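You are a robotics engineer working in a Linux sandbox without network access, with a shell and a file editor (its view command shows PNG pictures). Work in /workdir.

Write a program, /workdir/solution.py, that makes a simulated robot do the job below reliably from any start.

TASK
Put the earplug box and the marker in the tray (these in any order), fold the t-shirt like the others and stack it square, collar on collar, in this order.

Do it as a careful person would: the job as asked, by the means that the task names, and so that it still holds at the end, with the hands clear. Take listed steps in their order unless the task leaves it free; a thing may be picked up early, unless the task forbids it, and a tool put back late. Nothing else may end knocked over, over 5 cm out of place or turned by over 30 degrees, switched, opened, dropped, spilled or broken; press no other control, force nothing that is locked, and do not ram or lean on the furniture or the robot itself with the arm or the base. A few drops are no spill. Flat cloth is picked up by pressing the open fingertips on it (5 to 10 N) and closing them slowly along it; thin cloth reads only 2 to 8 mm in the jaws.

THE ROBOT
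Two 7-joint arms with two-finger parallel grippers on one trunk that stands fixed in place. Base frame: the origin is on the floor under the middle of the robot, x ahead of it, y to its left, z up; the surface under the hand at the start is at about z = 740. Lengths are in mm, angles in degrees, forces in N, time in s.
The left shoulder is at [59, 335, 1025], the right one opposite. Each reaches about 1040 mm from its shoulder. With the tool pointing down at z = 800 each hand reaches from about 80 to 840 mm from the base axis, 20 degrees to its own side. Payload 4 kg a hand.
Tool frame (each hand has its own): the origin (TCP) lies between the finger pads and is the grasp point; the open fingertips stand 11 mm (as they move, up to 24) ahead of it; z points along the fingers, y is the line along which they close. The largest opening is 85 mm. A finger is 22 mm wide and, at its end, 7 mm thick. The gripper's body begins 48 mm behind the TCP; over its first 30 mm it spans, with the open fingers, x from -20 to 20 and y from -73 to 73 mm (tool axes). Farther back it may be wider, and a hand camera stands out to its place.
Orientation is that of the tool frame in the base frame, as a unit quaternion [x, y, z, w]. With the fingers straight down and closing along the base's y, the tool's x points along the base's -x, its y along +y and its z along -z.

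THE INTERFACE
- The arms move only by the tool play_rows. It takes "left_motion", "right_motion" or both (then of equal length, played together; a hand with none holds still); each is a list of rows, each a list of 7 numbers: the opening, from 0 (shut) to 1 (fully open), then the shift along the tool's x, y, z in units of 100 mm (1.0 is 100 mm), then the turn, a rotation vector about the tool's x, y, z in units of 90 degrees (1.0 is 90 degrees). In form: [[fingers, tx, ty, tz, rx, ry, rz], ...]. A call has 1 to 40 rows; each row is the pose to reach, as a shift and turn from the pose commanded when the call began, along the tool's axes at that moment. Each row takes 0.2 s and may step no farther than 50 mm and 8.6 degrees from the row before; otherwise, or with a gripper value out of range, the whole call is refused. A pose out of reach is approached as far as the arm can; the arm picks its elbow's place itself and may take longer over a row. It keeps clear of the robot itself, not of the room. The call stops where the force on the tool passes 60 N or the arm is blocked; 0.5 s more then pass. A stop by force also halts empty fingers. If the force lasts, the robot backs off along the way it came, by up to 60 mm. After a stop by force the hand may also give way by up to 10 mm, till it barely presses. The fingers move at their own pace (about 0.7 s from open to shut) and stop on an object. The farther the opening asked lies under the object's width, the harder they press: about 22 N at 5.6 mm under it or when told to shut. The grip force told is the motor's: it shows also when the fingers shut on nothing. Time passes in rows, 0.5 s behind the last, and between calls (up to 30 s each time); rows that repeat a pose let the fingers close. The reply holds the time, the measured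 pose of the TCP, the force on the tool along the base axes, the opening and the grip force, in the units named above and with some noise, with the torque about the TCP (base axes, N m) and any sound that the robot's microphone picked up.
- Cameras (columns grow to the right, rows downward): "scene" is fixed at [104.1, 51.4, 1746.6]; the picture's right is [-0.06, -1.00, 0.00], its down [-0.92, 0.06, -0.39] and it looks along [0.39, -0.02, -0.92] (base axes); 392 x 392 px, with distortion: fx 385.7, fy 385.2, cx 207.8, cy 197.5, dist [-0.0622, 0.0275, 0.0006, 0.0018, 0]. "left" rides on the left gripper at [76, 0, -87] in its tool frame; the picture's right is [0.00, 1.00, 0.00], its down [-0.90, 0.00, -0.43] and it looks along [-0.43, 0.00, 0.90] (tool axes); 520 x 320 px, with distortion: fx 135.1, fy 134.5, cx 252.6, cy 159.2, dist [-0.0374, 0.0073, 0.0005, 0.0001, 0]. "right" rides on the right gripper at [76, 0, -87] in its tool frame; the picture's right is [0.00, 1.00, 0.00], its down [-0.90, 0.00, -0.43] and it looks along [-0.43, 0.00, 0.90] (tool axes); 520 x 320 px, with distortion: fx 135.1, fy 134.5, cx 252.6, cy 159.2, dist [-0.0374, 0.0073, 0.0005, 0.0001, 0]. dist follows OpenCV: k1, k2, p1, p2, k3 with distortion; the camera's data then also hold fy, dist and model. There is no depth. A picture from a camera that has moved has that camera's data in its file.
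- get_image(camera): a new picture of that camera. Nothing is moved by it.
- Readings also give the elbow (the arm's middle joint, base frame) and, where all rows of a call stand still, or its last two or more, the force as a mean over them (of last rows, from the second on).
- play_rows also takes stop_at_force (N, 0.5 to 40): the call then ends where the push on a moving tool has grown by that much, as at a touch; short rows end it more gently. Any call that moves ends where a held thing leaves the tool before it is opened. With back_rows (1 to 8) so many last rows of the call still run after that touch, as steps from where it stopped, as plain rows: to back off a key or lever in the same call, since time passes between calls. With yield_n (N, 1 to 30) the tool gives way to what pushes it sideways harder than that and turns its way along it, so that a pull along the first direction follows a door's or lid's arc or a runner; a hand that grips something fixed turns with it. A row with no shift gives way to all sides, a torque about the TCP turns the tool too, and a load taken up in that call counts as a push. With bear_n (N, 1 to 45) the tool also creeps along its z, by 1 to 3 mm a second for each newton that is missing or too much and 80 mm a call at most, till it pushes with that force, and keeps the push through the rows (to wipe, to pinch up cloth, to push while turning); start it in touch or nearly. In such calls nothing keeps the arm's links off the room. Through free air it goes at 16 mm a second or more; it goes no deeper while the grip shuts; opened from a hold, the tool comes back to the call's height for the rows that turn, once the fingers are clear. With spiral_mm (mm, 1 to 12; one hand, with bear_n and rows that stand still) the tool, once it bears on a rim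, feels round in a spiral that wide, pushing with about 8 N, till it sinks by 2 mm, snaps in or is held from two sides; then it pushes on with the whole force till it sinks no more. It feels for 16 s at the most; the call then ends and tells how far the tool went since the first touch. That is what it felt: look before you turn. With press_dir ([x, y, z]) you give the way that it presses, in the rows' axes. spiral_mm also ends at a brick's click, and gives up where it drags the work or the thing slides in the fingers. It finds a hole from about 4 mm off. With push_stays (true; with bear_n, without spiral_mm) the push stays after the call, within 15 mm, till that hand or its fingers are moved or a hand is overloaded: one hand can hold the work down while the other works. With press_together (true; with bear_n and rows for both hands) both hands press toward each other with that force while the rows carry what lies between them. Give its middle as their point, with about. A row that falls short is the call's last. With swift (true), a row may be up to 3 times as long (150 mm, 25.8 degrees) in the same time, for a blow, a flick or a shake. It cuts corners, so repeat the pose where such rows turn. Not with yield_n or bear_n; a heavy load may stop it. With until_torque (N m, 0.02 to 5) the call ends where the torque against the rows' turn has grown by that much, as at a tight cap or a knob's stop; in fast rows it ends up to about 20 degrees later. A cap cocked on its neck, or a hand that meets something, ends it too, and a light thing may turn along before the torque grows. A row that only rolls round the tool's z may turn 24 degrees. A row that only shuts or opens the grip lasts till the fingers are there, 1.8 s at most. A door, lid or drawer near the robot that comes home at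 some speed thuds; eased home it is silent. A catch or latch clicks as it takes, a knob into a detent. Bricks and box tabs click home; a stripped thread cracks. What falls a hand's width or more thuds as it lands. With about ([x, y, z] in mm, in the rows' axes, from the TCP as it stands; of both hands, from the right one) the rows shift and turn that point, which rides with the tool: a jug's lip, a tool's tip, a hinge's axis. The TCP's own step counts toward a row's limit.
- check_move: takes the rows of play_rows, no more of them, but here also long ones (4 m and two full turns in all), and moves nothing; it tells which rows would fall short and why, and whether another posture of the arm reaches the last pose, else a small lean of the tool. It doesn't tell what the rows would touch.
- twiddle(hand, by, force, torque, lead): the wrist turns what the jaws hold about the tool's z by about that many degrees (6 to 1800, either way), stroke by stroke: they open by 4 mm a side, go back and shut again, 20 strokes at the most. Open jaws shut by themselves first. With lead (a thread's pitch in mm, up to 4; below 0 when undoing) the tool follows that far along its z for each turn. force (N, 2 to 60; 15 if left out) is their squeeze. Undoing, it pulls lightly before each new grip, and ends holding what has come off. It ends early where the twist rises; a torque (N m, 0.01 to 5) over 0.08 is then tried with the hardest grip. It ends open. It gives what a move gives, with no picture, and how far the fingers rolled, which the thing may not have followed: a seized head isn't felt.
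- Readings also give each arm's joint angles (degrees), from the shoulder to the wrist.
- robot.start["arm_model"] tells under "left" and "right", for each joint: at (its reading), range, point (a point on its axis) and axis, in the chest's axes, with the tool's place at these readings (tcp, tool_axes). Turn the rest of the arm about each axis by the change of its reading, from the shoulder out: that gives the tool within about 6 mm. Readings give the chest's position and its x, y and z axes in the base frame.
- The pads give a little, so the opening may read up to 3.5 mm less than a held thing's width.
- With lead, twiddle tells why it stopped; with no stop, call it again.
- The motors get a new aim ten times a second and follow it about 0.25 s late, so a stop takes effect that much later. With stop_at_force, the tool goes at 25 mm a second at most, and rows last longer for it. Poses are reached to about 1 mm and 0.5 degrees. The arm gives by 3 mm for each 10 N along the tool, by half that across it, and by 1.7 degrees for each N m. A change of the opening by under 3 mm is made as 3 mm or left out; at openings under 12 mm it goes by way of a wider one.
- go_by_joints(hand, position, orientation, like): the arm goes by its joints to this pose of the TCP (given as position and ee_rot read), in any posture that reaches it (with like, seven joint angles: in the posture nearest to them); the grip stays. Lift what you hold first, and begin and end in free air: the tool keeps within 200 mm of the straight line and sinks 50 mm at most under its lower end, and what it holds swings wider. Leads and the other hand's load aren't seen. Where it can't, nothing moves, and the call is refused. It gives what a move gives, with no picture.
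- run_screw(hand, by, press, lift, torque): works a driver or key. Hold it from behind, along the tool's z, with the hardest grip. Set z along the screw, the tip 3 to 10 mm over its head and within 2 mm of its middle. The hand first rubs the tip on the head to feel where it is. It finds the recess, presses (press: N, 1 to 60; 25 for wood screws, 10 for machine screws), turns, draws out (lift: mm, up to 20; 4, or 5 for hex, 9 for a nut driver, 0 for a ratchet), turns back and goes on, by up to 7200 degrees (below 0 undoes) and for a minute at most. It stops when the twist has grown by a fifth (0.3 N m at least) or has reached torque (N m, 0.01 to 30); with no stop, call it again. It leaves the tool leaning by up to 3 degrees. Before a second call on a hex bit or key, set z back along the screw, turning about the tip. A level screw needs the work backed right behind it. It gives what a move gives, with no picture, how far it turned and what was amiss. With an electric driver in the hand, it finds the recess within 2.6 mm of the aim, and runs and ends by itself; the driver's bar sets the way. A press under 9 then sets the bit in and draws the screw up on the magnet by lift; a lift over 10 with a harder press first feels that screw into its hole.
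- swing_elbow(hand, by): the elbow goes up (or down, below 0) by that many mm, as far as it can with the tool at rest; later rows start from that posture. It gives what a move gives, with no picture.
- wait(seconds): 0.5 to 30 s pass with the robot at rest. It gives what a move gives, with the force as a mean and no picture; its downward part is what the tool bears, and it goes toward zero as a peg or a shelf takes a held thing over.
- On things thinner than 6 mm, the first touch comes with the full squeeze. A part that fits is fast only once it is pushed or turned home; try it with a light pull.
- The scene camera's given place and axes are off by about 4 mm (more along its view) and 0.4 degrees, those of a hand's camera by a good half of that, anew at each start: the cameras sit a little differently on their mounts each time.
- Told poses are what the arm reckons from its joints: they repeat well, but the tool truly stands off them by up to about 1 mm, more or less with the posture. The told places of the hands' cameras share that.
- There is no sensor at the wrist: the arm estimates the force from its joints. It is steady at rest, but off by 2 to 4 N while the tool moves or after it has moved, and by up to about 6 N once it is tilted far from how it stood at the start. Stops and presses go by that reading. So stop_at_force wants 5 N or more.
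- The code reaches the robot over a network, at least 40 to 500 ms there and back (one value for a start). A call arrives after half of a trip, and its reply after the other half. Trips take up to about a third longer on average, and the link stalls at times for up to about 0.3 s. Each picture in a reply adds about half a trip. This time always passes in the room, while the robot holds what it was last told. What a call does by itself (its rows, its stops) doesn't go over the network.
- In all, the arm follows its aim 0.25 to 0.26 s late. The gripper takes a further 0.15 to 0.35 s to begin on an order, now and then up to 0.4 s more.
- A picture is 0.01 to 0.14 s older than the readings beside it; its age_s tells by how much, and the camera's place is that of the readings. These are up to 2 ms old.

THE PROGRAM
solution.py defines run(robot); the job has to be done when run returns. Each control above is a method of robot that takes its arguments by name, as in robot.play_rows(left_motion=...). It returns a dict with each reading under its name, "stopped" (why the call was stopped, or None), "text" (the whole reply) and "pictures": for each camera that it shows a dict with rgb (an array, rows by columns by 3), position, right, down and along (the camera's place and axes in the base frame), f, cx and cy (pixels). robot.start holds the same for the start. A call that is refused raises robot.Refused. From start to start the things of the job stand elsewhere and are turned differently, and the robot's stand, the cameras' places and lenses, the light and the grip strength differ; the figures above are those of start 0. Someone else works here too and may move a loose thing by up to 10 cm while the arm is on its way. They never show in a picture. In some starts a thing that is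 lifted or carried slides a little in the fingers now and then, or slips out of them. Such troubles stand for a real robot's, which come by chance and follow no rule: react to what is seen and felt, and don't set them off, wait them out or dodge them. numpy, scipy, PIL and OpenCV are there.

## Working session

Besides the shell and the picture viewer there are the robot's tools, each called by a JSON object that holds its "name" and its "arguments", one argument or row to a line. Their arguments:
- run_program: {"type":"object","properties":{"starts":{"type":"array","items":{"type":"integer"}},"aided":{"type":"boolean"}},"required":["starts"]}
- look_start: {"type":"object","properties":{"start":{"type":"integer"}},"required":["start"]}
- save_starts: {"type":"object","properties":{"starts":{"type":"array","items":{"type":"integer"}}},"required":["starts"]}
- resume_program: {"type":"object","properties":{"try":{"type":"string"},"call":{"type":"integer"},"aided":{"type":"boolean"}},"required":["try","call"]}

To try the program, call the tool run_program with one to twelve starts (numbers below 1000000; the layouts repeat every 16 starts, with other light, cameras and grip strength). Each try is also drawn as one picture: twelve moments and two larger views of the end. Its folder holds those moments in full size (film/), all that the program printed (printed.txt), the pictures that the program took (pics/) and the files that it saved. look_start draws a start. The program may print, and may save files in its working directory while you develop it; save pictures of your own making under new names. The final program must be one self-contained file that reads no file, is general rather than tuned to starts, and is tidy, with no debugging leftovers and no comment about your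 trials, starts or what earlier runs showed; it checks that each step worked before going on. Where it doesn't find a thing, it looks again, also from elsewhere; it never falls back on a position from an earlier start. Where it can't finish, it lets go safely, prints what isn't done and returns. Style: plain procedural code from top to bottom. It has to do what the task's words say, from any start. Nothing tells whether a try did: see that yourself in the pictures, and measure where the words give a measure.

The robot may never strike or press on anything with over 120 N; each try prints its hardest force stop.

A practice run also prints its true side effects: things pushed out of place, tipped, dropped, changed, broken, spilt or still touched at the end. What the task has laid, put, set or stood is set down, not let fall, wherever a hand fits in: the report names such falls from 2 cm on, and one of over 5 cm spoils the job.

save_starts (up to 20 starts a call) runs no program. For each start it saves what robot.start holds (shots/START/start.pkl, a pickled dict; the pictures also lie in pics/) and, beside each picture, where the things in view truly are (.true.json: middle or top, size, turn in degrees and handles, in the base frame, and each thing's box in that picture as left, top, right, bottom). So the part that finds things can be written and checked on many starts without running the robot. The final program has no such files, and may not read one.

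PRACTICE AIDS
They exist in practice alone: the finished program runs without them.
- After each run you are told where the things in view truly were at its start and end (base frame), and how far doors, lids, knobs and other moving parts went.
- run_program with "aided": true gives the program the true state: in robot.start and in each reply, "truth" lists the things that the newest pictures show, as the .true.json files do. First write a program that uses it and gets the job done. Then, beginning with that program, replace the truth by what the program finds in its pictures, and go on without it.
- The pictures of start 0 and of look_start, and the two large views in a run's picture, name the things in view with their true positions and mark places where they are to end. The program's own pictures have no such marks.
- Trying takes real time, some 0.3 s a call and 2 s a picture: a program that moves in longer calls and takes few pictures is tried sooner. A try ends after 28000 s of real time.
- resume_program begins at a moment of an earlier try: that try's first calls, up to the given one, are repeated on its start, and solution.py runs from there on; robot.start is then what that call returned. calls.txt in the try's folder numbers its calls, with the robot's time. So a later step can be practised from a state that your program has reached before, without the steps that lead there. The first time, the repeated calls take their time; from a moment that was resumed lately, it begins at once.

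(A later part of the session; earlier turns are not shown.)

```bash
        s = changed(s, stretch * u)

        def leaning(p, tilts):
            toward = pile[2] - 80 if hand == "left" else heading(p[:2] - SHOULDER[hand][:2])
            return changed(p, lean=tilts[hand == "right"] * unit(toward))

        def over_pile(across, up, tilts):
            return leaning(state(place(pile, (spots[hand] + stretch - (near + far) / 2 + P["du"], across)), PILE_TOP + up, pile[2]), tilts)

        ways[hand] = [[changed(s, 15 * v, 50, lean=0.5 * s[4:6]), leaning(changed(s, 60 * v, z=TABLE + 0.8 * length), (40, 10)),
                       leaning(changed(s, 50 * v, z=PILE_TOP + length + P["clear"]), (65, 15))],
                      [over_pile(first, length + P["clear"], (76, 25)), over_pile(first, length - P["dip"], (76, 25))],
                      [over_pile(first + 55, length - P["dip"] - 20, (76, 25)), over_pile((first + last) / 2, length / 2 + P["bow"], (55, 15)),
                       over_pile(last - P["pull"], 40, (30, 5)), over_pile(last, P["z3"], (30, 5))]]
    for k in range(3):
        carry({hand: way[k] for hand, way in ways.items()}, 30)
        note("flip", k, *HANDS)
    v = unit(pile[2] + 90)
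    release({"right": ways["right"][-1][-1]}, {"right": v}, 32, P["stroke3"])
    move({"right": [state(place(pile, (150, -170)), 950, 0, opening=85)]})
    upright = in_reach("left", changed(ways["left"][-1][-1], lean=(0, 0)), pile[2], 715)
    move({"left": [upright]})
    release({"left": upright}, {"left": v}, 32, P["stroke3"])
    move({"left": [changed(now("left"), 200 * v), LEFT_PARKED]})


def fold_and_stack(tray):
    travel({"left": LEFT_PARKED})
    pose, _ = survey("flat shirt", (350, -250), 300, [(660, -400), (610, -100)])
    if abs(pose[2]) > 35:
        raise Trouble("the t-shirt lies at too great an angle for the arms")
    hem = fold_left_side(pose, tray)
    pose, pictures = survey("shirt with one side folded", hem, 150, [place((*hem, pose[2]), (340, -40)), place((*hem, pose[2]), (340, -230))])
    fold_right_side(pose, pictures)
    pose, pictures = survey("shirt with both sides folded", pose[:2], 150, [place(pose, (340, -10))])
    middle = fold_in_half(pose, pictures)
    packet, _ = survey("folded shirt", middle, 150, [middle])
    home, _ = survey("pile", (650, -700), 250, [(600, -640)])
    beside = place(packet, (0, -HALF - P["gap"] - 138))
    pile = slide_pile("pile", home, np.r_[beside + (P["pile_x"] - beside[0]) * unit(packet[2]), packet[2]])
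    packet, pictures = survey("folded shirt", packet[:2], 100, [packet[:2]])
    turn_onto_pile(packet, pictures, pile)
    note("laid", pile)
    pile = slide_pile("pile with the shirt", pile, home)
    note("end", home)


def run(robot):
    S.update(robot=robot, last=robot.start, opening={hand: robot.start[hand + "_gripper_width"] for hand in HANDS})
    undone = ["the earplug box and the marker are not in the tray", "the t-shirt is not folded and stacked"]
    try:
        move({"right": [state((520, -480), 1030, 130, opening=85)]})
        tray, missing = fill_tray()
        undone[:1] = [f"the {name} is not in the tray" for name in missing]
        if not missing:
            fold_and_stack(tray)
            undone = []
    except Trouble as trouble:
        print(f"Stopped: {trouble}.")
        try:
            let_go()
        except Trouble as further:
            print(f"While letting go: {further}.")
    print("Not done: " + "; ".join(undone) + "." if undone else "Done.")
E
cat > dev/p_dev.py <<'E'


# ================================================================ development only
import time, json, inspect, traceback
BASE = dict(
    sleeve=dict(bite=36, out=4, thick=3, most=8, least=2.9, force=7),
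    side=dict(bite=33, out=4, thick=3, most=0, least=2.5, force=7),
    hem=dict(bite=34, out=4, thick=5, most=14, least=6.0, force=7),
    packet=dict(bite=42, out=8, thick=9, most=20, least=11.0, force=8),
    tries=2, corner=101, at_cuff=0, middle=(420, -55), cuff_in=4, hem_in=24, arc=0.8, fwd2=3,
    side2=26, spread=5, apart=8, high=280, short=40, z2=20, stroke2=40, lay2=((300, 280), (170, 210), (60, 100), (15, 45)),
    gap=55, pile_x=580, nu=32, fu=80, stretch=3, over=25, dv=0, du=0, clear=45, dip=10, bow=15, pull=35, z3=24, stroke3=50)
P = {}
SAME = dict(zip((1, 17, 33, 49, 65, 81, 97, 113, 129, 145, 161, 177), ([418.2,191.4,1077.8],[516.0,170.9,1022.5],[497.4,218.3,1043.4],[518.1,258.4,989.9],[441.9,127.6,1064.5],[492.1,230.4,1041.6],[486.6,241.7,1007.9],[516.7,168.6,975.1],[506.5,198.0,1006.9],[510.2,186.6,984.0],[482.6,250.1,1021.8],[410.9,206.6,1079.2])))
FP = {0: [507.5, 194.4, 1018.4], 2: [463.4, 284.4, 1056.9], 3: [489.1, 239.2, 1020.0], 4: [499.2, 213.5, 979.1], 5: [486.7, 242.1, 1009.6], 6: [417.5, 192.4, 1076.2], 7: [498.9, 215.7, 1012.5], 8: [510.0, 184.9, 1021.7], 9: [489.4, 235.5, 1055.1], 10: [491.9, 231.4, 1038.4], 11: [487.7, 240.2, 1016.9], 12: [514.5, 174.1, 1026.9], 13: [525.5, 286.3, 985.8], 14: [512.9, 180.0, 976.9], 15: [480.6, 253.1, 1015.5], **SAME}
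D = dict(calls=0, truth={}, pics=0)


def log(*a):
    with open("log.txt", "a") as f:
        print(*a, file=f)


def caller():
    return "/".join(f.function for f in inspect.stack(0)[2:7][::-1] if f.function not in ("move", "look", "run", "real_run", "fold_and_stack", "<module>", "snap", "note", "carry", "<dictcomp>", "locate_spy") and f.filename == inspect.stack(0)[0].filename)


class Spy:
    def __init__(s, robot):
        s.r, s.start, s.Refused = robot, robot.start, robot.Refused

    def play_rows(s, **k):
        t = time.time()
        r = s.r.play_rows(**k)
        D["calls"] += 1
        keep, S["last"] = S["last"], r
        hands = [h for h in HANDS if h + "_motion" in k]
        log("#%d %s t=%.0f real %.0f n=%d" % (D["calls"], caller(), r["time_s"], time.time() - t, len(k[hands[0] + "_motion"])), r["stopped"] or "", *["| %s %s F%s w%.1f" % (h[0], np.round(now(h)[:6]).astype(int).tolist(), np.round(r[h + "_wrist_force"]).astype(int).tolist(), r[h + "_gripper_width"]) for h in hands])
        S["last"] = keep
        for ln in r["text"].split("\n"):
            if not ln.startswith(("time_s", "left_", "right_", "chest", "left joints", "right joints", "stopped", "truth")) and ln.strip():
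                log("     !!", ln[:300], r["left_joint angles"], r["right_joint angles"])
        return r

    def get_image(s, camera, name=None):
        r = s.r.get_image(camera=camera)
        D["calls"] += 1
        name = "p%03d_%s_%s" % (D["calls"], name or caller().split("/")[-1], camera)
        p = r["pictures"][camera]
        cv2.imwrite(name + ".png", p["rgb"][:, :, ::-1])
        for t in r.get("truth", []):
            D["truth"][t["name"] if t["name"] != "folded red t-shirt" or t["centre"][2] > 760 else "lower"] = t
        json.dump({**{k: (v.tolist() if isinstance(v, np.ndarray) else v) for k, v in p.items() if k != "rgb"}, "opening": S["last"].get(camera + "_gripper_width", 0), "truth": D["truth"]}, open(name + ".json", "w"))
        t = D["truth"].get("red t-shirt")
        log("#%d %s" % (D["calls"], name), *(("top", t["top_z"], "neck", t["neck"][:2]) if t else ()))
        return r


def note(tag, *a):
    log("   NOTE", tag, *[x for x in a if not (isinstance(x, str) and x in HANDS)])
    if DRY:
        log("      elbows", S["last"]["left_elbow"], S["last"]["right_elbow"], np.round(S["last"]["left_joint angles"]), np.round(S["last"]["right_joint angles"]))
        return
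    if not PICTURES:
        return
    if tag in ("pinch", "flip"):
        for h in a:
            if isinstance(h, str) and h in HANDS:
                S["robot"].get_image(h, tag + (str(a[0]) if tag == "flip" else ""))
    if tag == "laid":
        pile = a[0]
        travel({"right": state(place(pile, (0, 10)), 1060, pile[2] + 90, opening=85)})
        S["robot"].get_image("right", "laid")
        log("   truth", {k: (t["centre"], t.get("yaw")) for k, t in D["truth"].items() if k in ("lower", "folded red t-shirt")})
        move({"right": [state(place(pile, (-215, -20)), 885, pile[2] - 180 + 360, 35 * unit(pile[2]), 85)]}) if False else None
        move({"right": [state(place(pile, (0, -230)), 900, pile[2], 0 * unit(pile[2]), 85)]})
        S["robot"].get_image("right", "laidR")
        move({"right": [changed(now("right"), z=900), state(place(pile, (0, 240)), 900, pile[2], 0 * unit(pile[2]), 85), state(place(pile, (0, 240)), 830, pile[2], 0 * unit(pile[2]), 85)]})
        S["robot"].get_image("right", "laidL")
    if tag == "end":
        log("   truth", {k: (t["centre"], t.get("yaw")) for k, t in D["truth"].items() if k != "red t-shirt"})


def locate_spy(pictures, name, near, within):
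    pose = real_locate(pictures, name, near, within)
    t = D["truth"].get(name)
    log("   locate", name, None if pose is None else pose.round(1).tolist(), "%.2f" % S["match"], *((t["centre"], t["yaw"]) if t else ()))
    return pose


real_run, real_locate, locate = run, locate, locate_spy


def run(robot):
    which = min(FP, key=lambda i: np.linalg.norm(np.array(FP[i]) - robot.start["left_position"]))
    variant = VARIANTS.get(which, {}) if np.linalg.norm(np.array(FP[which]) - robot.start["left_position"]) < 0.6 else {}
    for k, v in BASE.items():
        P[k] = {**v, **variant.get(k, {})} if isinstance(v, dict) else variant.get(k, v)
    log("start", which, variant)
    t = time.time()
    try:
        if DRY:
            dry_setup()
        real_run(Spy(robot))
    except Exception:
        log(traceback.format_exc())
        print("crash")
    log("wall", time.time() - t)


def dry_setup():
    """Moves over everything, touching nothing, with made-up places."""
    g = globals()
    g["TABLE"], g["PILE_TOP"] = 790.0, 829.0
    g["fill_tray"] = lambda: (np.array([400.0, 260.0, 10.0]), [])
    g["look"] = lambda hand: None
    g["edge"] = lambda pictures, pose, a, b, z=0, reach=0: np.array([a, b], float)
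    g["width"] = lambda hand: 12.0
    real_move = move
    g["move"] = lambda ways, step=45.0, **o: real_move(ways, step)
    fixed = {"flat shirt": P["dry_shirt"], "pile": P["dry_pile"]}

    def fake(pictures, name, near, within):
        return np.array(fixed.pop(name), float) if name in fixed else np.r_[near[:2], 8.0]
    g["locate"] = fake
E
cat > dev/v_dry.py <<'E'
DRY, PICTURES = 1, 0
BASE.update(dry_shirt=(331, -280, 9), dry_pile=(712, -740, 2))
VARIANTS = {17: dict(packet=dict(most=26), hem=dict(most=22), dry_pile=(610, -660, 13)), 33: dict(dry_shirt=(381, -280, 9), dry_pile=(708, -731, 5)), 49: dict(dry_shirt=(331, -230, 9), dry_pile=(690, -750, 8), side2=60, apart=14),
            65: dict(high=340, middle=(420, -30), dry_pile=(614, -730, 14)), 81: dict(at_cuff=45, packet=dict(most=14))}
E
cat > dev/build.sh <<'E'
#!/bin/bash
cd /workdir; cat dev/p_head.py dev/p_see.py dev/p_move.py dev/p_things.py dev/p_cloth.py dev/p_dev.py dev/$1.py > solution.py
E
chmod +x dev/build.sh; dev/build.sh v_dry
cat > dev/fake.py <<'E'
"""kinematics-free stand-in: checks row limits and runs through the code"""
import sys,pickle,json,runpy,numpy as np,os
from scipy.spatial.transform import Rotation as Rot
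class Refused(Exception): pass
class Fake:
    Refused=Refused
    def __init__(s,i):
        s.start=pickle.load(open(f'/workdir/shots/{i}/start.pkl','rb')); s.r=dict(s.start); s.r['text']=''; s.r['stopped']=None
    def play_rows(s,**k):
        s.r=dict(s.r)
        for h in ('left','right'):
            if h+'_motion' not in k: continue
            m=np.array(k[h+'_motion']); assert len(m)<=40
            q=np.vstack([np.zeros(7),m]); R=Rot.from_rotvec(q[:,4:]*np.pi/2)
            assert np.linalg.norm(np.diff(q[:,1:4],axis=0),axis=1).max()<=.5,'step'
            assert np.degrees((R[:-1].inv()*R[1:]).magnitude()).max()<=8.6,'turn'
            R0=Rot.from_quat(s.r[h+'_ee_rot'])
            s.r[h+'_position']=(s.r[h+'_position']+R0.apply(m[-1,1:4]*100)).tolist(); s.r[h+'_ee_rot']=(R0*R[-1]).as_quat().tolist()
            s.r[h+'_gripper_width']=max(3,m[-1,0]*85)
        s.r['time_s']+=.2*len(m)+.7
        return s.r
    def get_image(s,camera): return s.r
os.makedirs('/tmp/fake',exist_ok=True); os.chdir('/tmp/fake')
for i in sys.argv[1:]:
    if os.path.exists('log.txt'): os.remove('log.txt')
    f=Fake(int(i)); runpy.run_path('/workdir/solution.py')['run'](f) if 0 else None
    g={}; exec(compile(open('/workdir/solution.py').read(),'solution.py','exec'),g); g['run'](f)
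    print(i,f.r['time_s'],open('log.txt').read()[-700:] if 'Traceback' in open('log.txt').read() else '')
E
python3 dev/fake.py 17 33 49 65 81 1; grep -v elbows /tmp/fake/log.txt | sed 's/ real 0//; s/F\[0, 0, 0\] //g' | cut -c1-150
```

```text
Done.
17 203.40000000000003 
Done.
33 210.00000000000009 
Done.
49 209.00000000000006 
Done.
65 204.20000000000002 
Done.
81 209.20000000000007 
Done.
1 208.80000000000004 
start 1 {}
#1 <lambda> t=2 n=7  | r [520, -480, 1030, 130, 0, 0] w85.0
#2 travel/<lambda> t=7 n=22  | l [400, 280, 930, -20, 0, 0] w85.0
#3 survey/travel/<lambda> t=9 n=6  | r [660, -400, 1040, 99, 0, 0] w85.0
#4 survey/travel/<lambda> t=12 n=9  | r [610, -100, 1040, 99, 0, 0] w85.0
#5 fold_left_side/travel/<lambda> t=15 n=13  | l [644, 175, 900, 10, 0, 0] w40.0 | r [391, -149, 900, 9, 0, 0] w40.0
#6 fold_left_side/take/<lambda> t=16 n=4  | l [786, 174, 880, -2, 8, -4] w40.0 | r [314, -45, 882, 9, 0, 0] w37.0
#7 fold_left_side/take/<lambda> t=18 n=4  | l [799, 168, 794, -2, 8, -4] w40.0 | r [314, -45, 794, 9, 0, 0] w37.0
#8 fold_left_side/take/<lambda> t=21 n=11  | l [798, 148, 795, -2, 8, -8] w3.0 | r [317, -64, 793, 9, 0, 0] w3.0
   NOTE pinch {'left': ('sleeve', 12.0), 'right': ('side', 12.0)}
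#9 fold_left_side/<lambda> t=27 n=26  | l [835, -36, 810, -11, 26, -13] w3.0 | r [309, 36, 802, 9, 0, 0] w3.0
#10 fold_left_side/release/<lambda> t=28 n=1  | l [835, -36, 810, -11, 26, -13] w24.0 | r [309, 36, 802, 9, 0, 0] w24.0
#11 fold_left_side/release/<lambda> t=30 n=7  | l [843, -86, 910, -11, 31, -15] w24.0 | r [317, -14, 902, 9, 0, 0] w24.0
#12 fold_left_side/travel/<lambda> t=33 n=15  | l [400, 280, 930, -20, 0, 0] w85.0 | r [317, -14, 900, 9, 0, 0] w24.0
#13 survey/travel/<lambda> t=37 n=14  | r [640, -61, 1040, 99, 3, 1] w85.0
#14 survey/travel/<lambda> t=39 n=7  | r [670, -248, 1040, 99, 0, 0] w85.0
   NOTE left edge [[640. 141.]
 [ 30. 141.]]
#15 fold_right_side/travel/<lambda> t=43 n=18  | l [388, -62, 900, 0, 0, 0] w40.0 | r [620, -620, 920, -20, 15, -10] w40.0
#16 fold_right_side/take/<lambda> t=45 n=6  | l [351, -304, 882, 8, 0, -1] w37.0
#17 fold_right_side/take/<lambda> t=47 n=4  | l [351, -304, 794, 8, 0, 0] w37.0
#18 fold_right_side/take/<lambda> t=50 n=11  | l [348, -285, 793, 8, 0, 0] w3.0
   NOTE pinch {'left': ('side', 12.0)}
#19 fold_right_side/<lambda> t=51 n=5  | l [348, -281, 810, 8, 4, -30] w3.0
#20 fold_right_side/<lambda> t=54 n=8  | r [882, -381, 900, 8, 22, -1] w40.0
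#21 fold_right_side/take/<lambda> t=55 n=3  | r [845, -382, 877, 19, 21, 11] w40.0
#22 fold_right_side/take/<lambda> t=56 n=4  | r [877, -365, 797, 19, 21, 11] w40.0
#23 fold_right_side/take/<lambda> t=59 n=11  | r [870, -347, 797, 19, 20, 15] w3.0
   NOTE pinch {'right': ('sleeve', 12.0)}
#24 fold_right_side/<lambda> t=64 n=18  | l [334, -160, 806, 8, 4, -30] w3.0 | r [816, 63, 812, 28, 25, 13] w3.0
#25 fold_right_side/release/<lambda> t=64 n=1  | r [816, 63, 812, 28, 25, 13] w24.0
#26 fold_right_side/release/<lambda> t=67 n=7  | r [809, 112, 912, 28, 27, 15] w24.0
#27 fold_right_side/<lambda> t=70 n=13  | r [640, -430, 950, 20, 0, 0] w85.0
#28 fold_right_side/<lambda> t=71 n=4  | l [334, -160, 802, 8, 0, 0] w3.0
#29 fold_right_side/release/<lambda> t=72 n=1  | l [334, -160, 802, 8, 0, 0] w24.0
#30 fold_right_side/release/<lambda> t=74 n=7  | l [327, -111, 902, 8, 0, 0] w24.0
#31 fold_right_side/travel/<lambda> t=77 n=11  | l [400, 280, 930, -20, 0, 0] w85.0
#32 survey/travel/<lambda> t=81 n=14  | r [636, -37, 1040, 99, 3, 2] w85.0
   NOTE strip [298.4 -74.3   8. ] {'left': np.float64(141.0), 'right': np.float64(-141.0)} [141. 141.]
#33 fold_in_half/travel/<lambda> t=86 n=25  | l [302, 42, 880, -82, 1, -8] w40.0 | r [334, -185, 880, -82, -1, 8] w40.0
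#34 fold_in_half/take/<lambda> t=88 n=2  | l [288, 40, 881, -82, 6, 1] w38.0 | r [320, -187, 881, -82, 6, 1] w38.0
#35 fold_in_half/take/<lambda> t=89 n=4  | l [298, 42, 793, -82, 6, 1] w38.0 | r [330, -186, 793, -82, 6, 1] w38.0
#36 fold_in_half/take/<lambda> t=92 n=11  | l [316, 44, 795, -82, 14, 2] w3.0 | r [348, -183, 795, -82, 14, 2] w3.0
   NOTE pinch {'left': ('hem', 12.0), 'right': ('hem', 12.0)}
#37 fold_in_half/<lambda> t=95 n=10  | l [216, 35, 1075, -82, 1, -8] w3.0 | r [250, -202, 1075, -82, -1, 8] w3.0
   NOTE drawn [  71.6 -106.1    8. ] 680.0 [141. 141.]
#38 fold_in_half/<lambda> t=99 n=19  | l [655, 97, 810, -82, 1, -4] w3.0 | r [688, -141, 810, -82, -1, 4] w3.0
#39 fold_in_half/release/<lambda> t=100 n=1  | l [655, 97, 810, -82, 1, -4] w24.0 | r [688, -141, 810, -82, -1, 4] w24.0
#40 fold_in_half/release/<lambda> t=102 n=7  | l [705, 104, 910, -82, 1, -4] w24.0 | r [738, -134, 910, -82, 2, 5] w24.0
#41 fold_in_half/travel/<lambda> t=105 n=10  | l [400, 280, 930, -20, 0, 0] w85.0 | r [738, -134, 900, -82, 2, 5] w24.0
#42 survey/travel/<lambda> t=111 n=25  | r [587, -34, 1040, 99, 0, 0] w85.0
#43 survey/travel/<lambda> t=115 n=16  | r [600, -640, 1040, 99, 0, 0] w85.0
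#44 slide_pile/push_pile/travel/<lambda> t=121 n=29  | r [719, -942, 889, -88, 12, -41] w85.0
#45 slide_pile/push_pile/<lambda> t=122 n=2  | r [719, -942, 849, -88, 11, -41] w85.0
#46 slide_pile/push_pile/<lambda> t=123 n=2  | r [719, -942, 800, -88, 11, -41] w85.0
#47 slide_pile/push_pile/<lambda> t=126 n=13  | r [714, -800, 793, -88, 6, -23] w85.0
#48 slide_pile/push_pile/<lambda> t=128 n=3  | r [715, -825, 880, -88, 8, -24] w85.0
#49 slide_pile/survey/travel/<lambda> t=134 n=26  | r [708, -630, 1040, 99, 12, -5] w85.0
   NOTE pushed [ 708. -630.    2.] [ 708. -630.    8.]
#50 slide_pile/push_pile/travel/<lambda> t=140 n=26  | r [782, -817, 889, -82, 14, -34] w85.0
#51 slide_pile/push_pile/<lambda> t=141 n=2  | r [782, -817, 849, -82, 13, -34] w85.0
#52 slide_pile/push_pile/<lambda> t=142 n=2  | r [782, -817, 798, -82, 13, -34] w85.0
#53 slide_pile/push_pile/<lambda> t=149 n=31  | r [648, -518, 783, -82, 0, 0] w85.0
#54 slide_pile/push_pile/<lambda> t=150 n=4  | r [652, -543, 880, -82, 0, 0] w85.0
#55 slide_pile/survey/travel/<lambda> t=156 n=25  | r [581, -372, 1040, 99, 0, 0] w85.0
   NOTE pushed [ 581. -372.    8.] [ 581. -372.    8.]
#56 survey/travel/<lambda> t=159 n=10  | r [587, -34, 1040, 99, 0, 0] w85.0
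   NOTE packet [586.6 -33.8   8. ] [141. 141.] -180.0 180.0
#57 turn_onto_pile/travel/<lambda> t=162 n=14  | l [440, -54, 850, 8, 0, 0] w50.0 | r [705, -159, 880, 8, 0, 0] w50.0
#58 turn_onto_pile/take/<lambda> t=164 n=4  | l [447, -192, 881, 8, 7, 10] w50.0 | r [705, -156, 881, 8, -1, 9] w50.0
#59 turn_onto_pile/take/<lambda> t=165 n=4  | l [458, -176, 795, 8, 7, 10] w50.0 | r [703, -142, 794, 8, -1, 9] w50.0
#60 turn_onto_pile/take/<lambda> t=168 n=11  | l [454, -152, 801, 8, 6, 21] w3.0 | r [699, -118, 799, 8, -3, 20] w3.0
   NOTE pinch {'left': ('packet', 12.0), 'right': ('packet', 12.0)}
#61 turn_onto_pile/<lambda> t=171 n=14  | l [444, -103, 1114, 8, 20, -62] w3.0 | r [695, -68, 1114, 8, 15, 6] w3.0
   NOTE flip 0
#62 turn_onto_pile/<lambda> t=176 n=18  | l [454, -554, 1059, 8, 23, -72] w3.0 | r [705, -519, 1059, 8, 24, -7] w3.0
   NOTE flip 1
#63 turn_onto_pile/<lambda> t=179 n=13  | l [417, -295, 853, 8, 9, -29] w3.0 | r [669, -260, 853, 8, 5, 1] w3.0
   NOTE flip 2
#64 turn_onto_pile/release/<lambda> t=180 n=1  | r [669, -260, 853, 8, 5, 1] w32.0
#65 turn_onto_pile/release/<lambda> t=182 n=8  | r [660, -200, 953, 8, 5, 1] w32.0
#66 turn_onto_pile/<lambda> t=185 n=8  | r [753, -519, 950, 0, 7, -2] w85.0
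#67 turn_onto_pile/<lambda> t=186 n=4  | l [417, -295, 853, 8, 14, 2] w3.0
#68 turn_onto_pile/release/<lambda> t=187 n=1  | l [417, -295, 853, 8, 14, 2] w32.0
#69 turn_onto_pile/release/<lambda> t=189 n=8  | l [409, -235, 953, 8, 14, 2] w32.0
#70 turn_onto_pile/<lambda> t=193 n=13  | l [400, 280, 930, -20, 0, 0] w85.0
   NOTE laid [ 580.51642879 -371.89283658    8.        ]
#71 slide_pile/push_pile/travel/<lambda> t=196 n=15  | r [526, -191, 889, 98, 3, -20] w85.0
#72 slide_pile/push_pile/<lambda> t=197 n=2  | r [526, -191, 849, 98, 3, -20] w85.0
#73 slide_pile/push_pile/<lambda> t=199 n=2  | r [526, -191, 787, 98, 3, -20] w85.0
#74 slide_pile/push_pile/<lambda> t=205 n=29  | r [678, -586, 787, 92, 1, -20] w85.0
#75 slide_pile/push_pile/<lambda> t=207 n=4  | r [677, -561, 880, 92, 1, -20] w85.0
#76 slide_pile/survey/travel/<lambda> t=209 n=8  | r [712, -740, 1040, 99, 18, -11] w85.0
   NOTE pushed [ 712. -740.    2.] [ 712. -740.    8.]
   NOTE end [ 712. -740.    2.]
wall 2.319897413253784
```

```bash
cd /workdir && ls -la . dev runs | head -120 && wc -l dev/p_*.py && cat dev/build.sh && cat dev/v_dry.py
```

```text
.:
total 72
drwxr-xr-x  7 agent agent  4096 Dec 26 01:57 .
drwxr-xr-x 22 root  root   4096 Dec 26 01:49 ..
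drwxr-xr-x  2 agent agent  4096 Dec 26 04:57 dev
drwxr-xr-x  2 agent agent  4096 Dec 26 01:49 pics
drwxr-xr-x 53 agent agent  4096 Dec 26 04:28 runs
drwxr-xr-x 29 agent agent  4096 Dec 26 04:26 shots
-rw-r--r--  1 agent agent 44070 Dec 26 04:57 solution.py
drwxr-xr-x  3 agent agent  4096 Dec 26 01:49 start0

dev:
total 168
drwxr-xr-x 2 agent agent  4096 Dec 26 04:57 .
drwxr-xr-x 7 agent agent  4096 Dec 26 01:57 ..
-rwxr-xr-x 1 agent agent   138 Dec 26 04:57 build.sh
-rw-r--r-- 1 agent agent  1096 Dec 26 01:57 e1.py
-rw-r--r-- 1 agent agent  3325 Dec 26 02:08 e2.py
-rw-r--r-- 1 agent agent  7792 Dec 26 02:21 e3.py
-rw-r--r-- 1 agent agent 11406 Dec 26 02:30 e4.py
-rw-r--r-- 1 agent agent  7995 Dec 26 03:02 e5.py
-rw-r--r-- 1 agent agent  6673 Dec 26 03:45 e6.py
-rw-r--r-- 1 agent agent  1039 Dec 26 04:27 e7.py
-rw-r--r-- 1 agent agent  1572 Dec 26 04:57 fake.py
-rw-r--r-- 1 agent agent  3606 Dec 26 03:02 folds2.py
-rw-r--r-- 1 agent agent  2087 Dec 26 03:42 half2.py
-rw-r--r-- 1 agent agent  1953 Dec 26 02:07 kin.py
-rw-r--r-- 1 agent agent  3171 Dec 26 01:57 lib0.py
-rw-r--r-- 1 agent agent  7692 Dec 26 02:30 lib1.py
-rw-r--r-- 1 agent agent  8591 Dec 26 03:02 lib2.py
-rw-r--r-- 1 agent agent 17793 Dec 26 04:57 p_cloth.py
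-rw-r--r-- 1 agent agent  6740 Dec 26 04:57 p_dev.py
-rw-r--r-- 1 agent agent  2997 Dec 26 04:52 p_head.py
-rw-r--r-- 1 agent agent  5234 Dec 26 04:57 p_move.py
-rw-r--r-- 1 agent agent  6795 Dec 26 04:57 p_see.py
-rw-r--r-- 1 agent agent  4075 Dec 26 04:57 p_things.py
-rw-r--r-- 1 agent agent  1416 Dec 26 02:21 show.py
-rw-r--r-- 1 agent agent  2331 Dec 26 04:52 t1.py
-rw-r--r-- 1 agent agent   436 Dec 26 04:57 v_dry.py
-rw-r--r-- 1 agent agent  1293 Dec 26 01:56 vis.py

runs:
total 212
drwxr-xr-x 53 agent agent 4096 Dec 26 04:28 .
drwxr-xr-x  7 agent agent 4096 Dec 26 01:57 ..
drwxr-xr-x  3 agent agent 4096 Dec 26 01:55 002_start1
drwxr-xr-x  4 agent agent 4096 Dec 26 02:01 003_start1
drwxr-xr-x  4 agent agent 4096 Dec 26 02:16 004_start0
drwxr-xr-x  4 agent agent 4096 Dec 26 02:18 004_start1
drwxr-xr-x  4 agent agent 4096 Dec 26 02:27 005_start1
drwxr-xr-x  4 agent agent 4096 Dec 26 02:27 005_start10
drwxr-xr-x  4 agent agent 4096 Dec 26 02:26 005_start3
drwxr-xr-x  4 agent agent 4096 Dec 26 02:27 005_start4
drwxr-xr-x  4 agent agent 4096 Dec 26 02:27 005_start5
drwxr-xr-x  4 agent agent 4096 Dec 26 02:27 005_start7
drwxr-xr-x  4 agent agent 4096 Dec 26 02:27 005_start8
drwxr-xr-x  4 agent agent 4096 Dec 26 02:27 005_start9
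drwxr-xr-x  4 agent agent 4096 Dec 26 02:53 006_start1
drwxr-xr-x  4 agent agent 4096 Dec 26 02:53 006_start10
drwxr-xr-x  4 agent agent 4096 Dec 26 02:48 006_start3
drwxr-xr-x  4 agent agent 4096 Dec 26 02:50 006_start4
drwxr-xr-x  4 agent agent 4096 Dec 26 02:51 006_start5
drwxr-xr-x  4 agent agent 4096 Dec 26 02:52 006_start7
drwxr-xr-x  4 agent agent 4096 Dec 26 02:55 006_start8
drwxr-xr-x  4 agent agent 4096 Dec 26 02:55 006_start9
drwxr-xr-x  4 agent agent 4096 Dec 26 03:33 007_start1
drwxr-xr-x  4 agent agent 4096 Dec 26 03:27 007_start10
drwxr-xr-x  4 agent agent 4096 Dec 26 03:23 007_start11
drwxr-xr-x  4 agent agent 4096 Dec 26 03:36 007_start12
drwxr-xr-x  4 agent agent 4096 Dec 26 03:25 007_start3
drwxr-xr-x  4 agent agent 4096 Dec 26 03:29 007_start4
drwxr-xr-x  4 agent agent 4096 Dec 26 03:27 007_start5
drwxr-xr-x  4 agent agent 4096 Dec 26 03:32 007_start7
drwxr-xr-x  4 agent agent 4096 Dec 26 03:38 007_start8
drwxr-xr-x  4 agent agent 4096 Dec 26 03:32 007_start9
drwxr-xr-x  4 agent agent 4096 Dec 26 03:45 008_start1
drwxr-xr-x  4 agent agent 4096 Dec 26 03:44 008_start3
drwxr-xr-x  4 agent agent 4096 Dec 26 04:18 009_start1
drwxr-xr-x  4 agent agent 4096 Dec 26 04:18 009_start10
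drwxr-xr-x  4 agent agent 4096 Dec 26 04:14 009_start12
drwxr-xr-x  4 agent agent 4096 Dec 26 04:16 009_start3
drwxr-xr-x  4 agent agent 4096 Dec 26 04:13 009_start4
drwxr-xr-x  4 agent agent 4096 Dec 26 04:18 009_start5
drwxr-xr-x  4 agent agent 4096 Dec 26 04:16 009_start7
drwxr-xr-x  4 agent agent 4096 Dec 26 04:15 009_start8
drwxr-xr-x  4 agent agent 4096 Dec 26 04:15 009_start9
drwxr-xr-x  4 agent agent 4096 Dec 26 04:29 011_start0
drwxr-xr-x  4 agent agent 4096 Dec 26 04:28 011_start11
drwxr-xr-x  4 agent agent 4096 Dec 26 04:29 011_start12
drwxr-xr-x  4 agent agent 4096 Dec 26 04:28 011_start13
drwxr-xr-x  4 agent agent 4096 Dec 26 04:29 011_start14
drwxr-xr-x  4 agent agent 4096 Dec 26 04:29 011_start15
drwxr-xr-x  4 agent agent 4096 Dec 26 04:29 011_start2
drwxr-xr-x  4 agent agent 4096 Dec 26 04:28 011_start4
drwxr-xr-x  4 agent agent 4096 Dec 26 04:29 011_start6
drwxr-xr-x  4 agent agent 4096 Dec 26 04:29 011_start8
  313 dev/p_cloth.py
  125 dev/p_dev.py
   74 dev/p_head.py
  111 dev/p_move.py
  119 dev/p_see.py
   94 dev/p_things.py
  836 total
#!/bin/bash
cd /workdir; cat dev/p_head.py dev/p_see.py dev/p_move.py dev/p_things.py dev/p_cloth.py dev/p_dev.py dev/$1.py > solution.py
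DRY, PICTURES = 1, 0
BASE.update(dry_shirt=(331, -280, 9), dry_pile=(712, -740, 2))
VARIANTS = {17: dict(packet=dict(most=26), hem=dict(most=22), dry_pile=(610, -660, 13)), 33: dict(dry_shirt=(381, -280, 9), dry_pile=(708, -731, 5)), 49: dict(dry_shirt=(331, -230, 9), dry_pile=(690, -750, 8), side2=60, apart=14),
            65: dict(high=340, middle=(420, -30), dry_pile=(614, -730, 14)), 81: dict(at_cuff=45, packet=dict(most=14))}
```

```bash
cd /workdir && cat dev/p_head.py dev/p_see.py dev/p_move.py
```

```text
"""Puts the earplug box and the marker in the tray, then folds the t-shirt and stacks it on the pile.

Lengths are in mm and angles in degrees, in the base frame. A pose is (x, y, heading). In a garment's
own frame, u runs from the hem toward the collar and v to the left.
"""
import cv2
import numpy as np
from scipy.optimize import minimize
from scipy.spatial.transform import Rotation as Rot

HANDS = ("left", "right")
SHOULDER = {"left": np.array([59.0, 335.0, 1025.0]), "right": np.array([59.0, -335.0, 1025.0])}
UPPER_ARM, FOREARM = 420.8, 314.4
TIP = 23.0  # the shut fingertips stand this far ahead of the TCP
WRIST = 309.5 + TIP  # and this far ahead of the wrist's centre
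TABLE = 740.0
PILE_TOP = TABLE + 39

HEM, NECK, HALF = 249.0, 680.0, 141.0  # half the hem, hem to neck, half a folded shirt's width
CUFF_LOW, CUFF_TOP, SHOULDER_TIP = np.array([(397.0, 298.0), (535.0, 385.0), (648.0, 212.0)])
OPEN_SIDE = [(0, HEM), (420, HEM), CUFF_LOW, CUFF_TOP, SHOULDER_TIP, (700, 75), (NECK, 30)]
FOLDED_SIDE = [(0, HALF), (673, HALF), (700, 75), (NECK, 30)]
PACKET_SIDE = [(-180, HALF), (153, HALF), (180, 75), (160, 30)]
PILE_SIDE = [(-179, 138), (146, 138), (168, 78), (152, 35)]


def rectangle(length, width):
    return np.array([(-1, -1), (1, -1), (1, 1), (-1, 1)]) * (length / 2, width / 2)


def garment(left, right):
    return np.array([(u, -v) for u, v in right] + [(u, v) for u, v in left[::-1]], float)


# name: colour, outline, lowest and highest z of that outline
MODELS = {
    "earplug box": ("pink", rectangle(55, 40), TABLE, TABLE + 22),
    "marker": ("bright", rectangle(120, 15), TABLE + 7, TABLE + 11),
    "tray": ("blue", rectangle(160, 110), TABLE + 26, TABLE + 30),
    "flat shirt": ("red", garment(OPEN_SIDE, OPEN_SIDE), TABLE + 2, TABLE + 2),
    "shirt with one side folded": ("red", garment(FOLDED_SIDE, OPEN_SIDE), TABLE + 3, TABLE + 3),
    "shirt with both sides folded": ("red", garment(FOLDED_SIDE, FOLDED_SIDE), TABLE + 6, TABLE + 6),
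    "folded shirt": ("red", garment(PACKET_SIDE, PACKET_SIDE), TABLE + 12, TABLE + 12),
    "pile": ("red", garment(PILE_SIDE, PILE_SIDE), TABLE + 30, TABLE + 30),
    "pile with the shirt": ("red", garment(PACKET_SIDE, PACKET_SIDE), TABLE + 45, TABLE + 45),
}
S = {}  # the robot, its last reply and the openings last asked for


class Trouble(Exception):
    """A step did not work out."""


def unit(angle):
    return np.array([np.cos(np.radians(angle)), np.sin(np.radians(angle))])


def heading(vector):
    return float(np.degrees(np.arctan2(vector[1], vector[0])))


def wrap(angle, centre=0.0, period=360.0):
    return (angle - centre + period / 2) % period - period / 2 + centre


def place(pose, points):
    """Points given as (u, v) in the frame of the pose, in the base frame."""
    return np.asarray(pose[:2]) + np.asarray(points) @ np.array([unit(pose[2]), unit(pose[2] + 90)])


def local(pose, points):
    return (np.asarray(points) - pose[:2]) @ np.array([unit(pose[2]), unit(pose[2] + 90)]).T


# ---------------------------------------------------------------- seeing

def look(hand):
    picture = S["robot"].get_image(camera=hand)["pictures"][hand]
    return dict(picture, opening=S["last"][hand + "_gripper_width"])


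def colours_at(picture, points, z):
    """The picture's colours at a grid of (x, y) points of height z, and which of these points it shows."""
    rays = np.dstack([points, np.full(points.shape[:2], z)]) - picture["position"]
    depth = rays @ picture["along"]
    x, y = rays @ picture["right"] / np.maximum(depth, 1), rays @ picture["down"] / np.maximum(depth, 1)
    k1, k2, p1, p2, k3 = picture["dist"]
    r2 = x * x + y * y
    gain = 1 + r2 * (k1 + r2 * (k2 + r2 * k3))
    column = picture["cx"] + picture["f"] * (x * gain + 2 * p1 * x * y + p2 * (r2 + 2 * x * x))
    row = picture["cy"] + picture["fy"] * (y * gain + p1 * (r2 + 2 * y * y) + 2 * p2 * x * y)
    rows, columns = picture["rgb"].shape[:2]
    shown = (depth > 1) & (r2 < 6) & (column > 0) & (column < columns - 1) & (row > 0) & (row < rows - 1)
    aside, below = abs(column - picture["cx"]) - 0.56 * picture["opening"], row - picture["cy"]
    shown &= (below < 9 + 0.65 * np.maximum(aside - 24, 0)) | ((aside < -9) & (below < 75))  # not the hand's own fingers
    image = cv2.GaussianBlur(picture["rgb"].astype(np.float32), (0, 0), 0.6)
    column, row = (np.where(shown, a, 0).astype(np.float32) for a in (column, row))
    return cv2.remap(image, column, row, cv2.INTER_LINEAR), shown


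def likeness(pictures, colour, points, z):
    """How like the colour the grid's points look, from -1 to 1, and 0 where no picture shows them."""
    total = np.zeros(points.shape[:2], np.float32)
    for picture in pictures:
        rgb, shown = colours_at(picture, points, z)
        r, g, b = cv2.split(rgb)
        if colour == "red":
            margin = np.minimum(0.72 * r - g, 1.22 * g + 6 - b) / (0.1 * r + 3)
        elif colour == "pink":
            margin = np.minimum(0.84 * r - g, b - 1.19 * g) / (0.06 * r + 3)
        elif colour == "blue":
            margin = np.minimum(0.66 * b - r, 0.88 * b - g) / (0.1 * b + 3)
        else:
            around = cv2.medianBlur(g.astype(np.uint8), 41).astype(np.float32)
            margin = np.minimum(g - np.minimum(1.35 * around + 8, 225), np.minimum(g - 0.76 * r, 1.25 * r - b)) / 15
        total += np.clip(margin, -1, 1) * shown
    return np.clip(total, -1, 1)


def filled(shape, polygon, grow=0):
    mask = cv2.fillPoly(np.zeros(shape, np.uint8), [np.round(polygon).astype(np.int32)], 1)
    return cv2.dilate(mask, cv2.getStructuringElement(cv2.MORPH_ELLIPSE, (2 * grow + 1, 2 * grow + 1))) > 0


def locate(pictures, name, near, within):
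    """The pose of the named thing, if the pictures show it within that distance of near; else None."""
    colour, outline, low, high = MODELS[name]
    size = np.linalg.norm(outline, axis=1).max()
    step, coarse, turns = (3.0, 4, range(-60, 61, 5)) if colour == "red" else (1.5, 2, range(-90, 90, 10))
    z, eye = (low + high) / 2, pictures[0]["position"]
    offsets = np.arange(-within - size - 60, within + size + 60, step)
    origin = np.asarray(near) + offsets[0]
    view = likeness(pictures, colour, np.dstack(np.meshgrid(offsets, offsets)) + near, z)
    blobs = cv2.findContours((view > 0).astype(np.uint8), cv2.RETR_EXTERNAL, cv2.CHAIN_APPROX_NONE)[0]
    solid = cv2.erode(cv2.drawContours(np.zeros(view.shape, np.uint8), blobs, -1, 1, -1), np.ones((3, 3)))
    view = np.where(solid > 0, abs(np.sign(view)), view)
    sums = np.cumsum(view, axis=1) - view / 2

    def silhouette(pose):
        points = place(pose, outline)
        if high > low:
            points = np.vstack([eye[:2] + (points - eye[:2]) * (eye[2] - z) / (eye[2] - level) for level in (low, high)])
            points = cv2.convexHull(points.astype(np.float32), clockwise=False)[:, 0]
        return (points - origin) / step

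    def misfit(pose):
        corners = silhouette(pose)
        sides = np.roll(corners, -1, axis=0) - corners
        samples = (corners[:, None] + sides[:, None] * np.linspace(0.01, 0.99, 50)[:, None]).astype(np.float32)
        return -cv2.remap(sums, samples, None, cv2.INTER_LINEAR, borderMode=cv2.BORDER_REPLICATE).mean(axis=1) @ sides[:, 1]

    small, guesses = cv2.blur(view, (coarse, coarse))[::coarse, ::coarse], []
    allowed = np.hypot(*np.meshgrid(offsets[::coarse], offsets[::coarse])) <= within
    radius = int(size / step / coarse) + 5
    for turn in turns:
        inside, wider = (filled((2 * radius + 1,) * 2, place((0, 0, turn), outline) / step / coarse + radius, grow) for grow in (0, 4))
        rim = wider & ~inside
        score = np.where(allowed, cv2.filter2D(small, -1, inside / inside.sum() - 0.5 * rim / rim.sum(), borderType=cv2.BORDER_CONSTANT), -9)
        row, column = np.unravel_index(score.argmax(), score.shape)
        guesses.append((score[row, column], *(origin + step * coarse * np.array([column, row])), turn))
    best, best_match = None, 0.72 if colour == "red" else 0.55
    for guess in np.array(sorted(guesses)[-3:])[:, 1:]:
        simplex = guess + np.vstack([np.zeros(3), np.diag([step * coarse, step * coarse, 4])])
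        pose = minimize(misfit, guess, method="Nelder-Mead", options=dict(initial_simplex=simplex, xatol=0.1, fatol=0.1)).x
        inside, wider = (filled(view.shape, silhouette(pose), grow) for grow in (0, 10))
        match = (inside & (view > 0)).sum() / max((inside & (view != 0) | wider & (view > 0)).sum(), 0.6 * inside.sum(), 1)
        if match > best_match:
            best, best_match = pose, match
    S["match"] = best_match
    return best


def edge(pictures, pose, a, b, z=TABLE + 3, reach=30):
    """The cloth's edge near the line from a to b (in the pose's frame, cloth on its left), as its two ends in that frame."""
    a, b = np.array([a, b], float)
    out = unit(heading(b - a) - 90)
    along, across = np.linspace(0, 1, 21), np.arange(-reach - 5.0, reach + 6.0)
    red = likeness(pictures, "red", place(pose, a + along[:, None, None] * (b - a) + across[:, None] * out), z)
    found = []
    for part, profile in zip(along, red):
        steps = [i for i in range(5, len(across) - 6) if (profile[i - 4:i + 1] > 0).all() and (profile[i + 1:i + 6] < 0).all()]
        if steps:
            i = min(steps, key=lambda i: abs(across[i]))
            found.append((part, across[i] + profile[i] / (profile[i] - profile[i + 1])))
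    if len(found) < 7:
        raise Trouble("an edge of the cloth is not where it should be")
    part, offset = np.array(found).T
    i, j = np.triu_indices(len(part), 3)
    slope = np.median((offset[j] - offset[i]) / (part[j] - part[i]))
    start = np.median(offset - slope * part)
    return np.array([a + start * out, b + (start + slope) * out])


# ---------------------------------------------------------------- moving

def state(xy, z, head, lean=(0.0, 0.0), opening=0.0):
    """A hand's state: where its shut fingertips are, the heading of its camera's side, its lean and its opening."""
    return np.array([xy[0], xy[1], z, head, lean[0], lean[1], opening], float)


def changed(s, shift=(0.0, 0.0), rise=0.0, z=None, lean=None, opening=None):
    return state(s[:2] + shift, s[2] + rise if z is None else z, s[3], s[4:6] if lean is None else lean,
                 s[6] if opening is None else opening)


def rotation(s):
    swing = Rot.from_rotvec(np.radians([s[5], -s[4], 0.0]))
    return swing * Rot.from_euler("z", s[3], degrees=True) * Rot.from_quat([1, 0, 0, 0])


def pointing(s):
    return rotation(s).apply([0, 0, 1])


def now(hand):
    turn = Rot.from_quat(S["last"][hand + "_ee_rot"])
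    z = turn.apply([0, 0, 1])
    lean = np.degrees(np.arccos(np.clip(-z[2], -1, 1))) * unit(heading(z))
    x = (Rot.from_rotvec(np.radians([lean[1], -lean[0], 0.0])).inv() * turn).apply([1, 0, 0])
    tip = S["last"][hand + "_position"] + TIP * z
    return state(tip, tip[2], wrap(heading(x), -50 if hand == "left" else 50), lean, S["opening"][hand])


def width(hand):
    return S["last"][hand + "_gripper_width"]


def in_reach(hand, s, toward=None, span=724.0):
    """The state, leaned just enough (away from the shoulder, or toward a heading) for the arm to reach it."""
    s = np.array(s, float)
    way = unit(heading(s[:2] - SHOULDER[hand][:2]) if toward is None else toward)
    while np.linalg.norm(s[4:6]) < 80:
        arm = s[:3] - WRIST * pointing(s) - SHOULDER[hand]
        length = np.linalg.norm(arm)
        if length <= span:
            arm /= length
            down = arm[2] * arm - [0, 0, 1]
            cosine = min(1.0, (FOREARM ** 2 + length ** 2 - UPPER_ARM ** 2) / (2 * FOREARM * length))
            forearm = cosine * arm + np.sqrt(1 - cosine ** 2) * down / np.linalg.norm(down)
            if forearm @ pointing(s) > np.cos(np.radians(102)):
                break
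        s[4:6] += 0.5 * way
    return s


def in_steps(ways, step):
    """The hands' lists of states, filled in so that the hands pass them together and no step is too long."""
    last, rows = {hand: now(hand) for hand in ways}, {hand: [] for hand in ways}
    for k in range(max(len(way) for way in ways.values())):
        goal = {hand: way[min(k, len(way) - 1)] for hand, way in ways.items()}
        count = 1
        for hand in ways:
            change = goal[hand] - last[hand]
            roll, swing = abs(change[3]), np.linalg.norm(change[4:6])
            turn = np.hypot(roll, swing) + 0.3 * min(roll, swing)
            count = max(count, int(np.ceil(np.linalg.norm(change[:3]) / step)), int(np.ceil(turn / 8.2)))
        for hand in ways:
            rows[hand] += list(np.linspace(last[hand], goal[hand], count + 1)[1:])
        last = goal
    return rows


def move(ways, step=45.0, **options):
    """Takes each hand through its list of states. True if they got there, False after a touch that was asked for."""
    rows = in_steps({hand: [in_reach(hand, s) for s in way] for hand, way in in_steps(ways, step).items()}, 46.0)
    for first in range(0, max(len(way) for way in rows.values()), 40):
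        parts, motions = {hand: way[first:first + 40] for hand, way in rows.items()}, {}
        for hand, part in parts.items():
            back = Rot.from_quat(S["last"][hand + "_ee_rot"]).inv()
            motions[hand + "_motion"] = [
                [float(np.clip(s[6] / 85, 0, 1)),
                 *(back.apply(s[:3] - TIP * pointing(s) - S["last"][hand + "_position"]) / 100).tolist(),
                 *((back * rotation(s)).as_rotvec() / (np.pi / 2)).tolist()] for s in part]
        try:
            S["last"] = S["robot"].play_rows(**motions, **options)
        except S["robot"].Refused as refusal:
            raise Trouble(f"a move was refused ({refusal})")
        S["opening"].update({hand: part[-1][6] for hand, part in parts.items()})
        if S["last"]["stopped"] and "stop_at_force" in options:
            return False
        if S["last"]["stopped"] or any(np.linalg.norm(now(hand)[:3] - part[-1][:3]) > 20 for hand, part in parts.items()):
            raise Trouble(f"a move ended early ({S['last']['stopped'] or 'out of reach'})")
    return True


def travel(goals, height=880.0):
    """Takes the hands to their states by way of a safe height."""
    ways = {}
    for hand, goal in goals.items():
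        here = now(hand)
        ways[hand] = [changed(here, z=max(here[2], height)), changed(goal, z=max(goal[2], height)), goal]
    move(ways)


def let_go():
    """Sets down what the hands hold, opens them and lifts them clear."""
    holding = [hand for hand in HANDS if S["opening"][hand] < width(hand) - 1]
    if holding:
        move({hand: [changed(now(hand), z=min(now(hand)[2], PILE_TOP + 40))] for hand in holding}, step=25)
        move({hand: [changed(now(hand), z=TABLE + 6)] for hand in holding}, stop_at_force=8)
        move({hand: [changed(now(hand), opening=min(85, width(hand) + 22))] for hand in holding})
    move({hand: [changed(now(hand), z=max(now(hand)[2], 900))] for hand in HANDS}, step=30)
```

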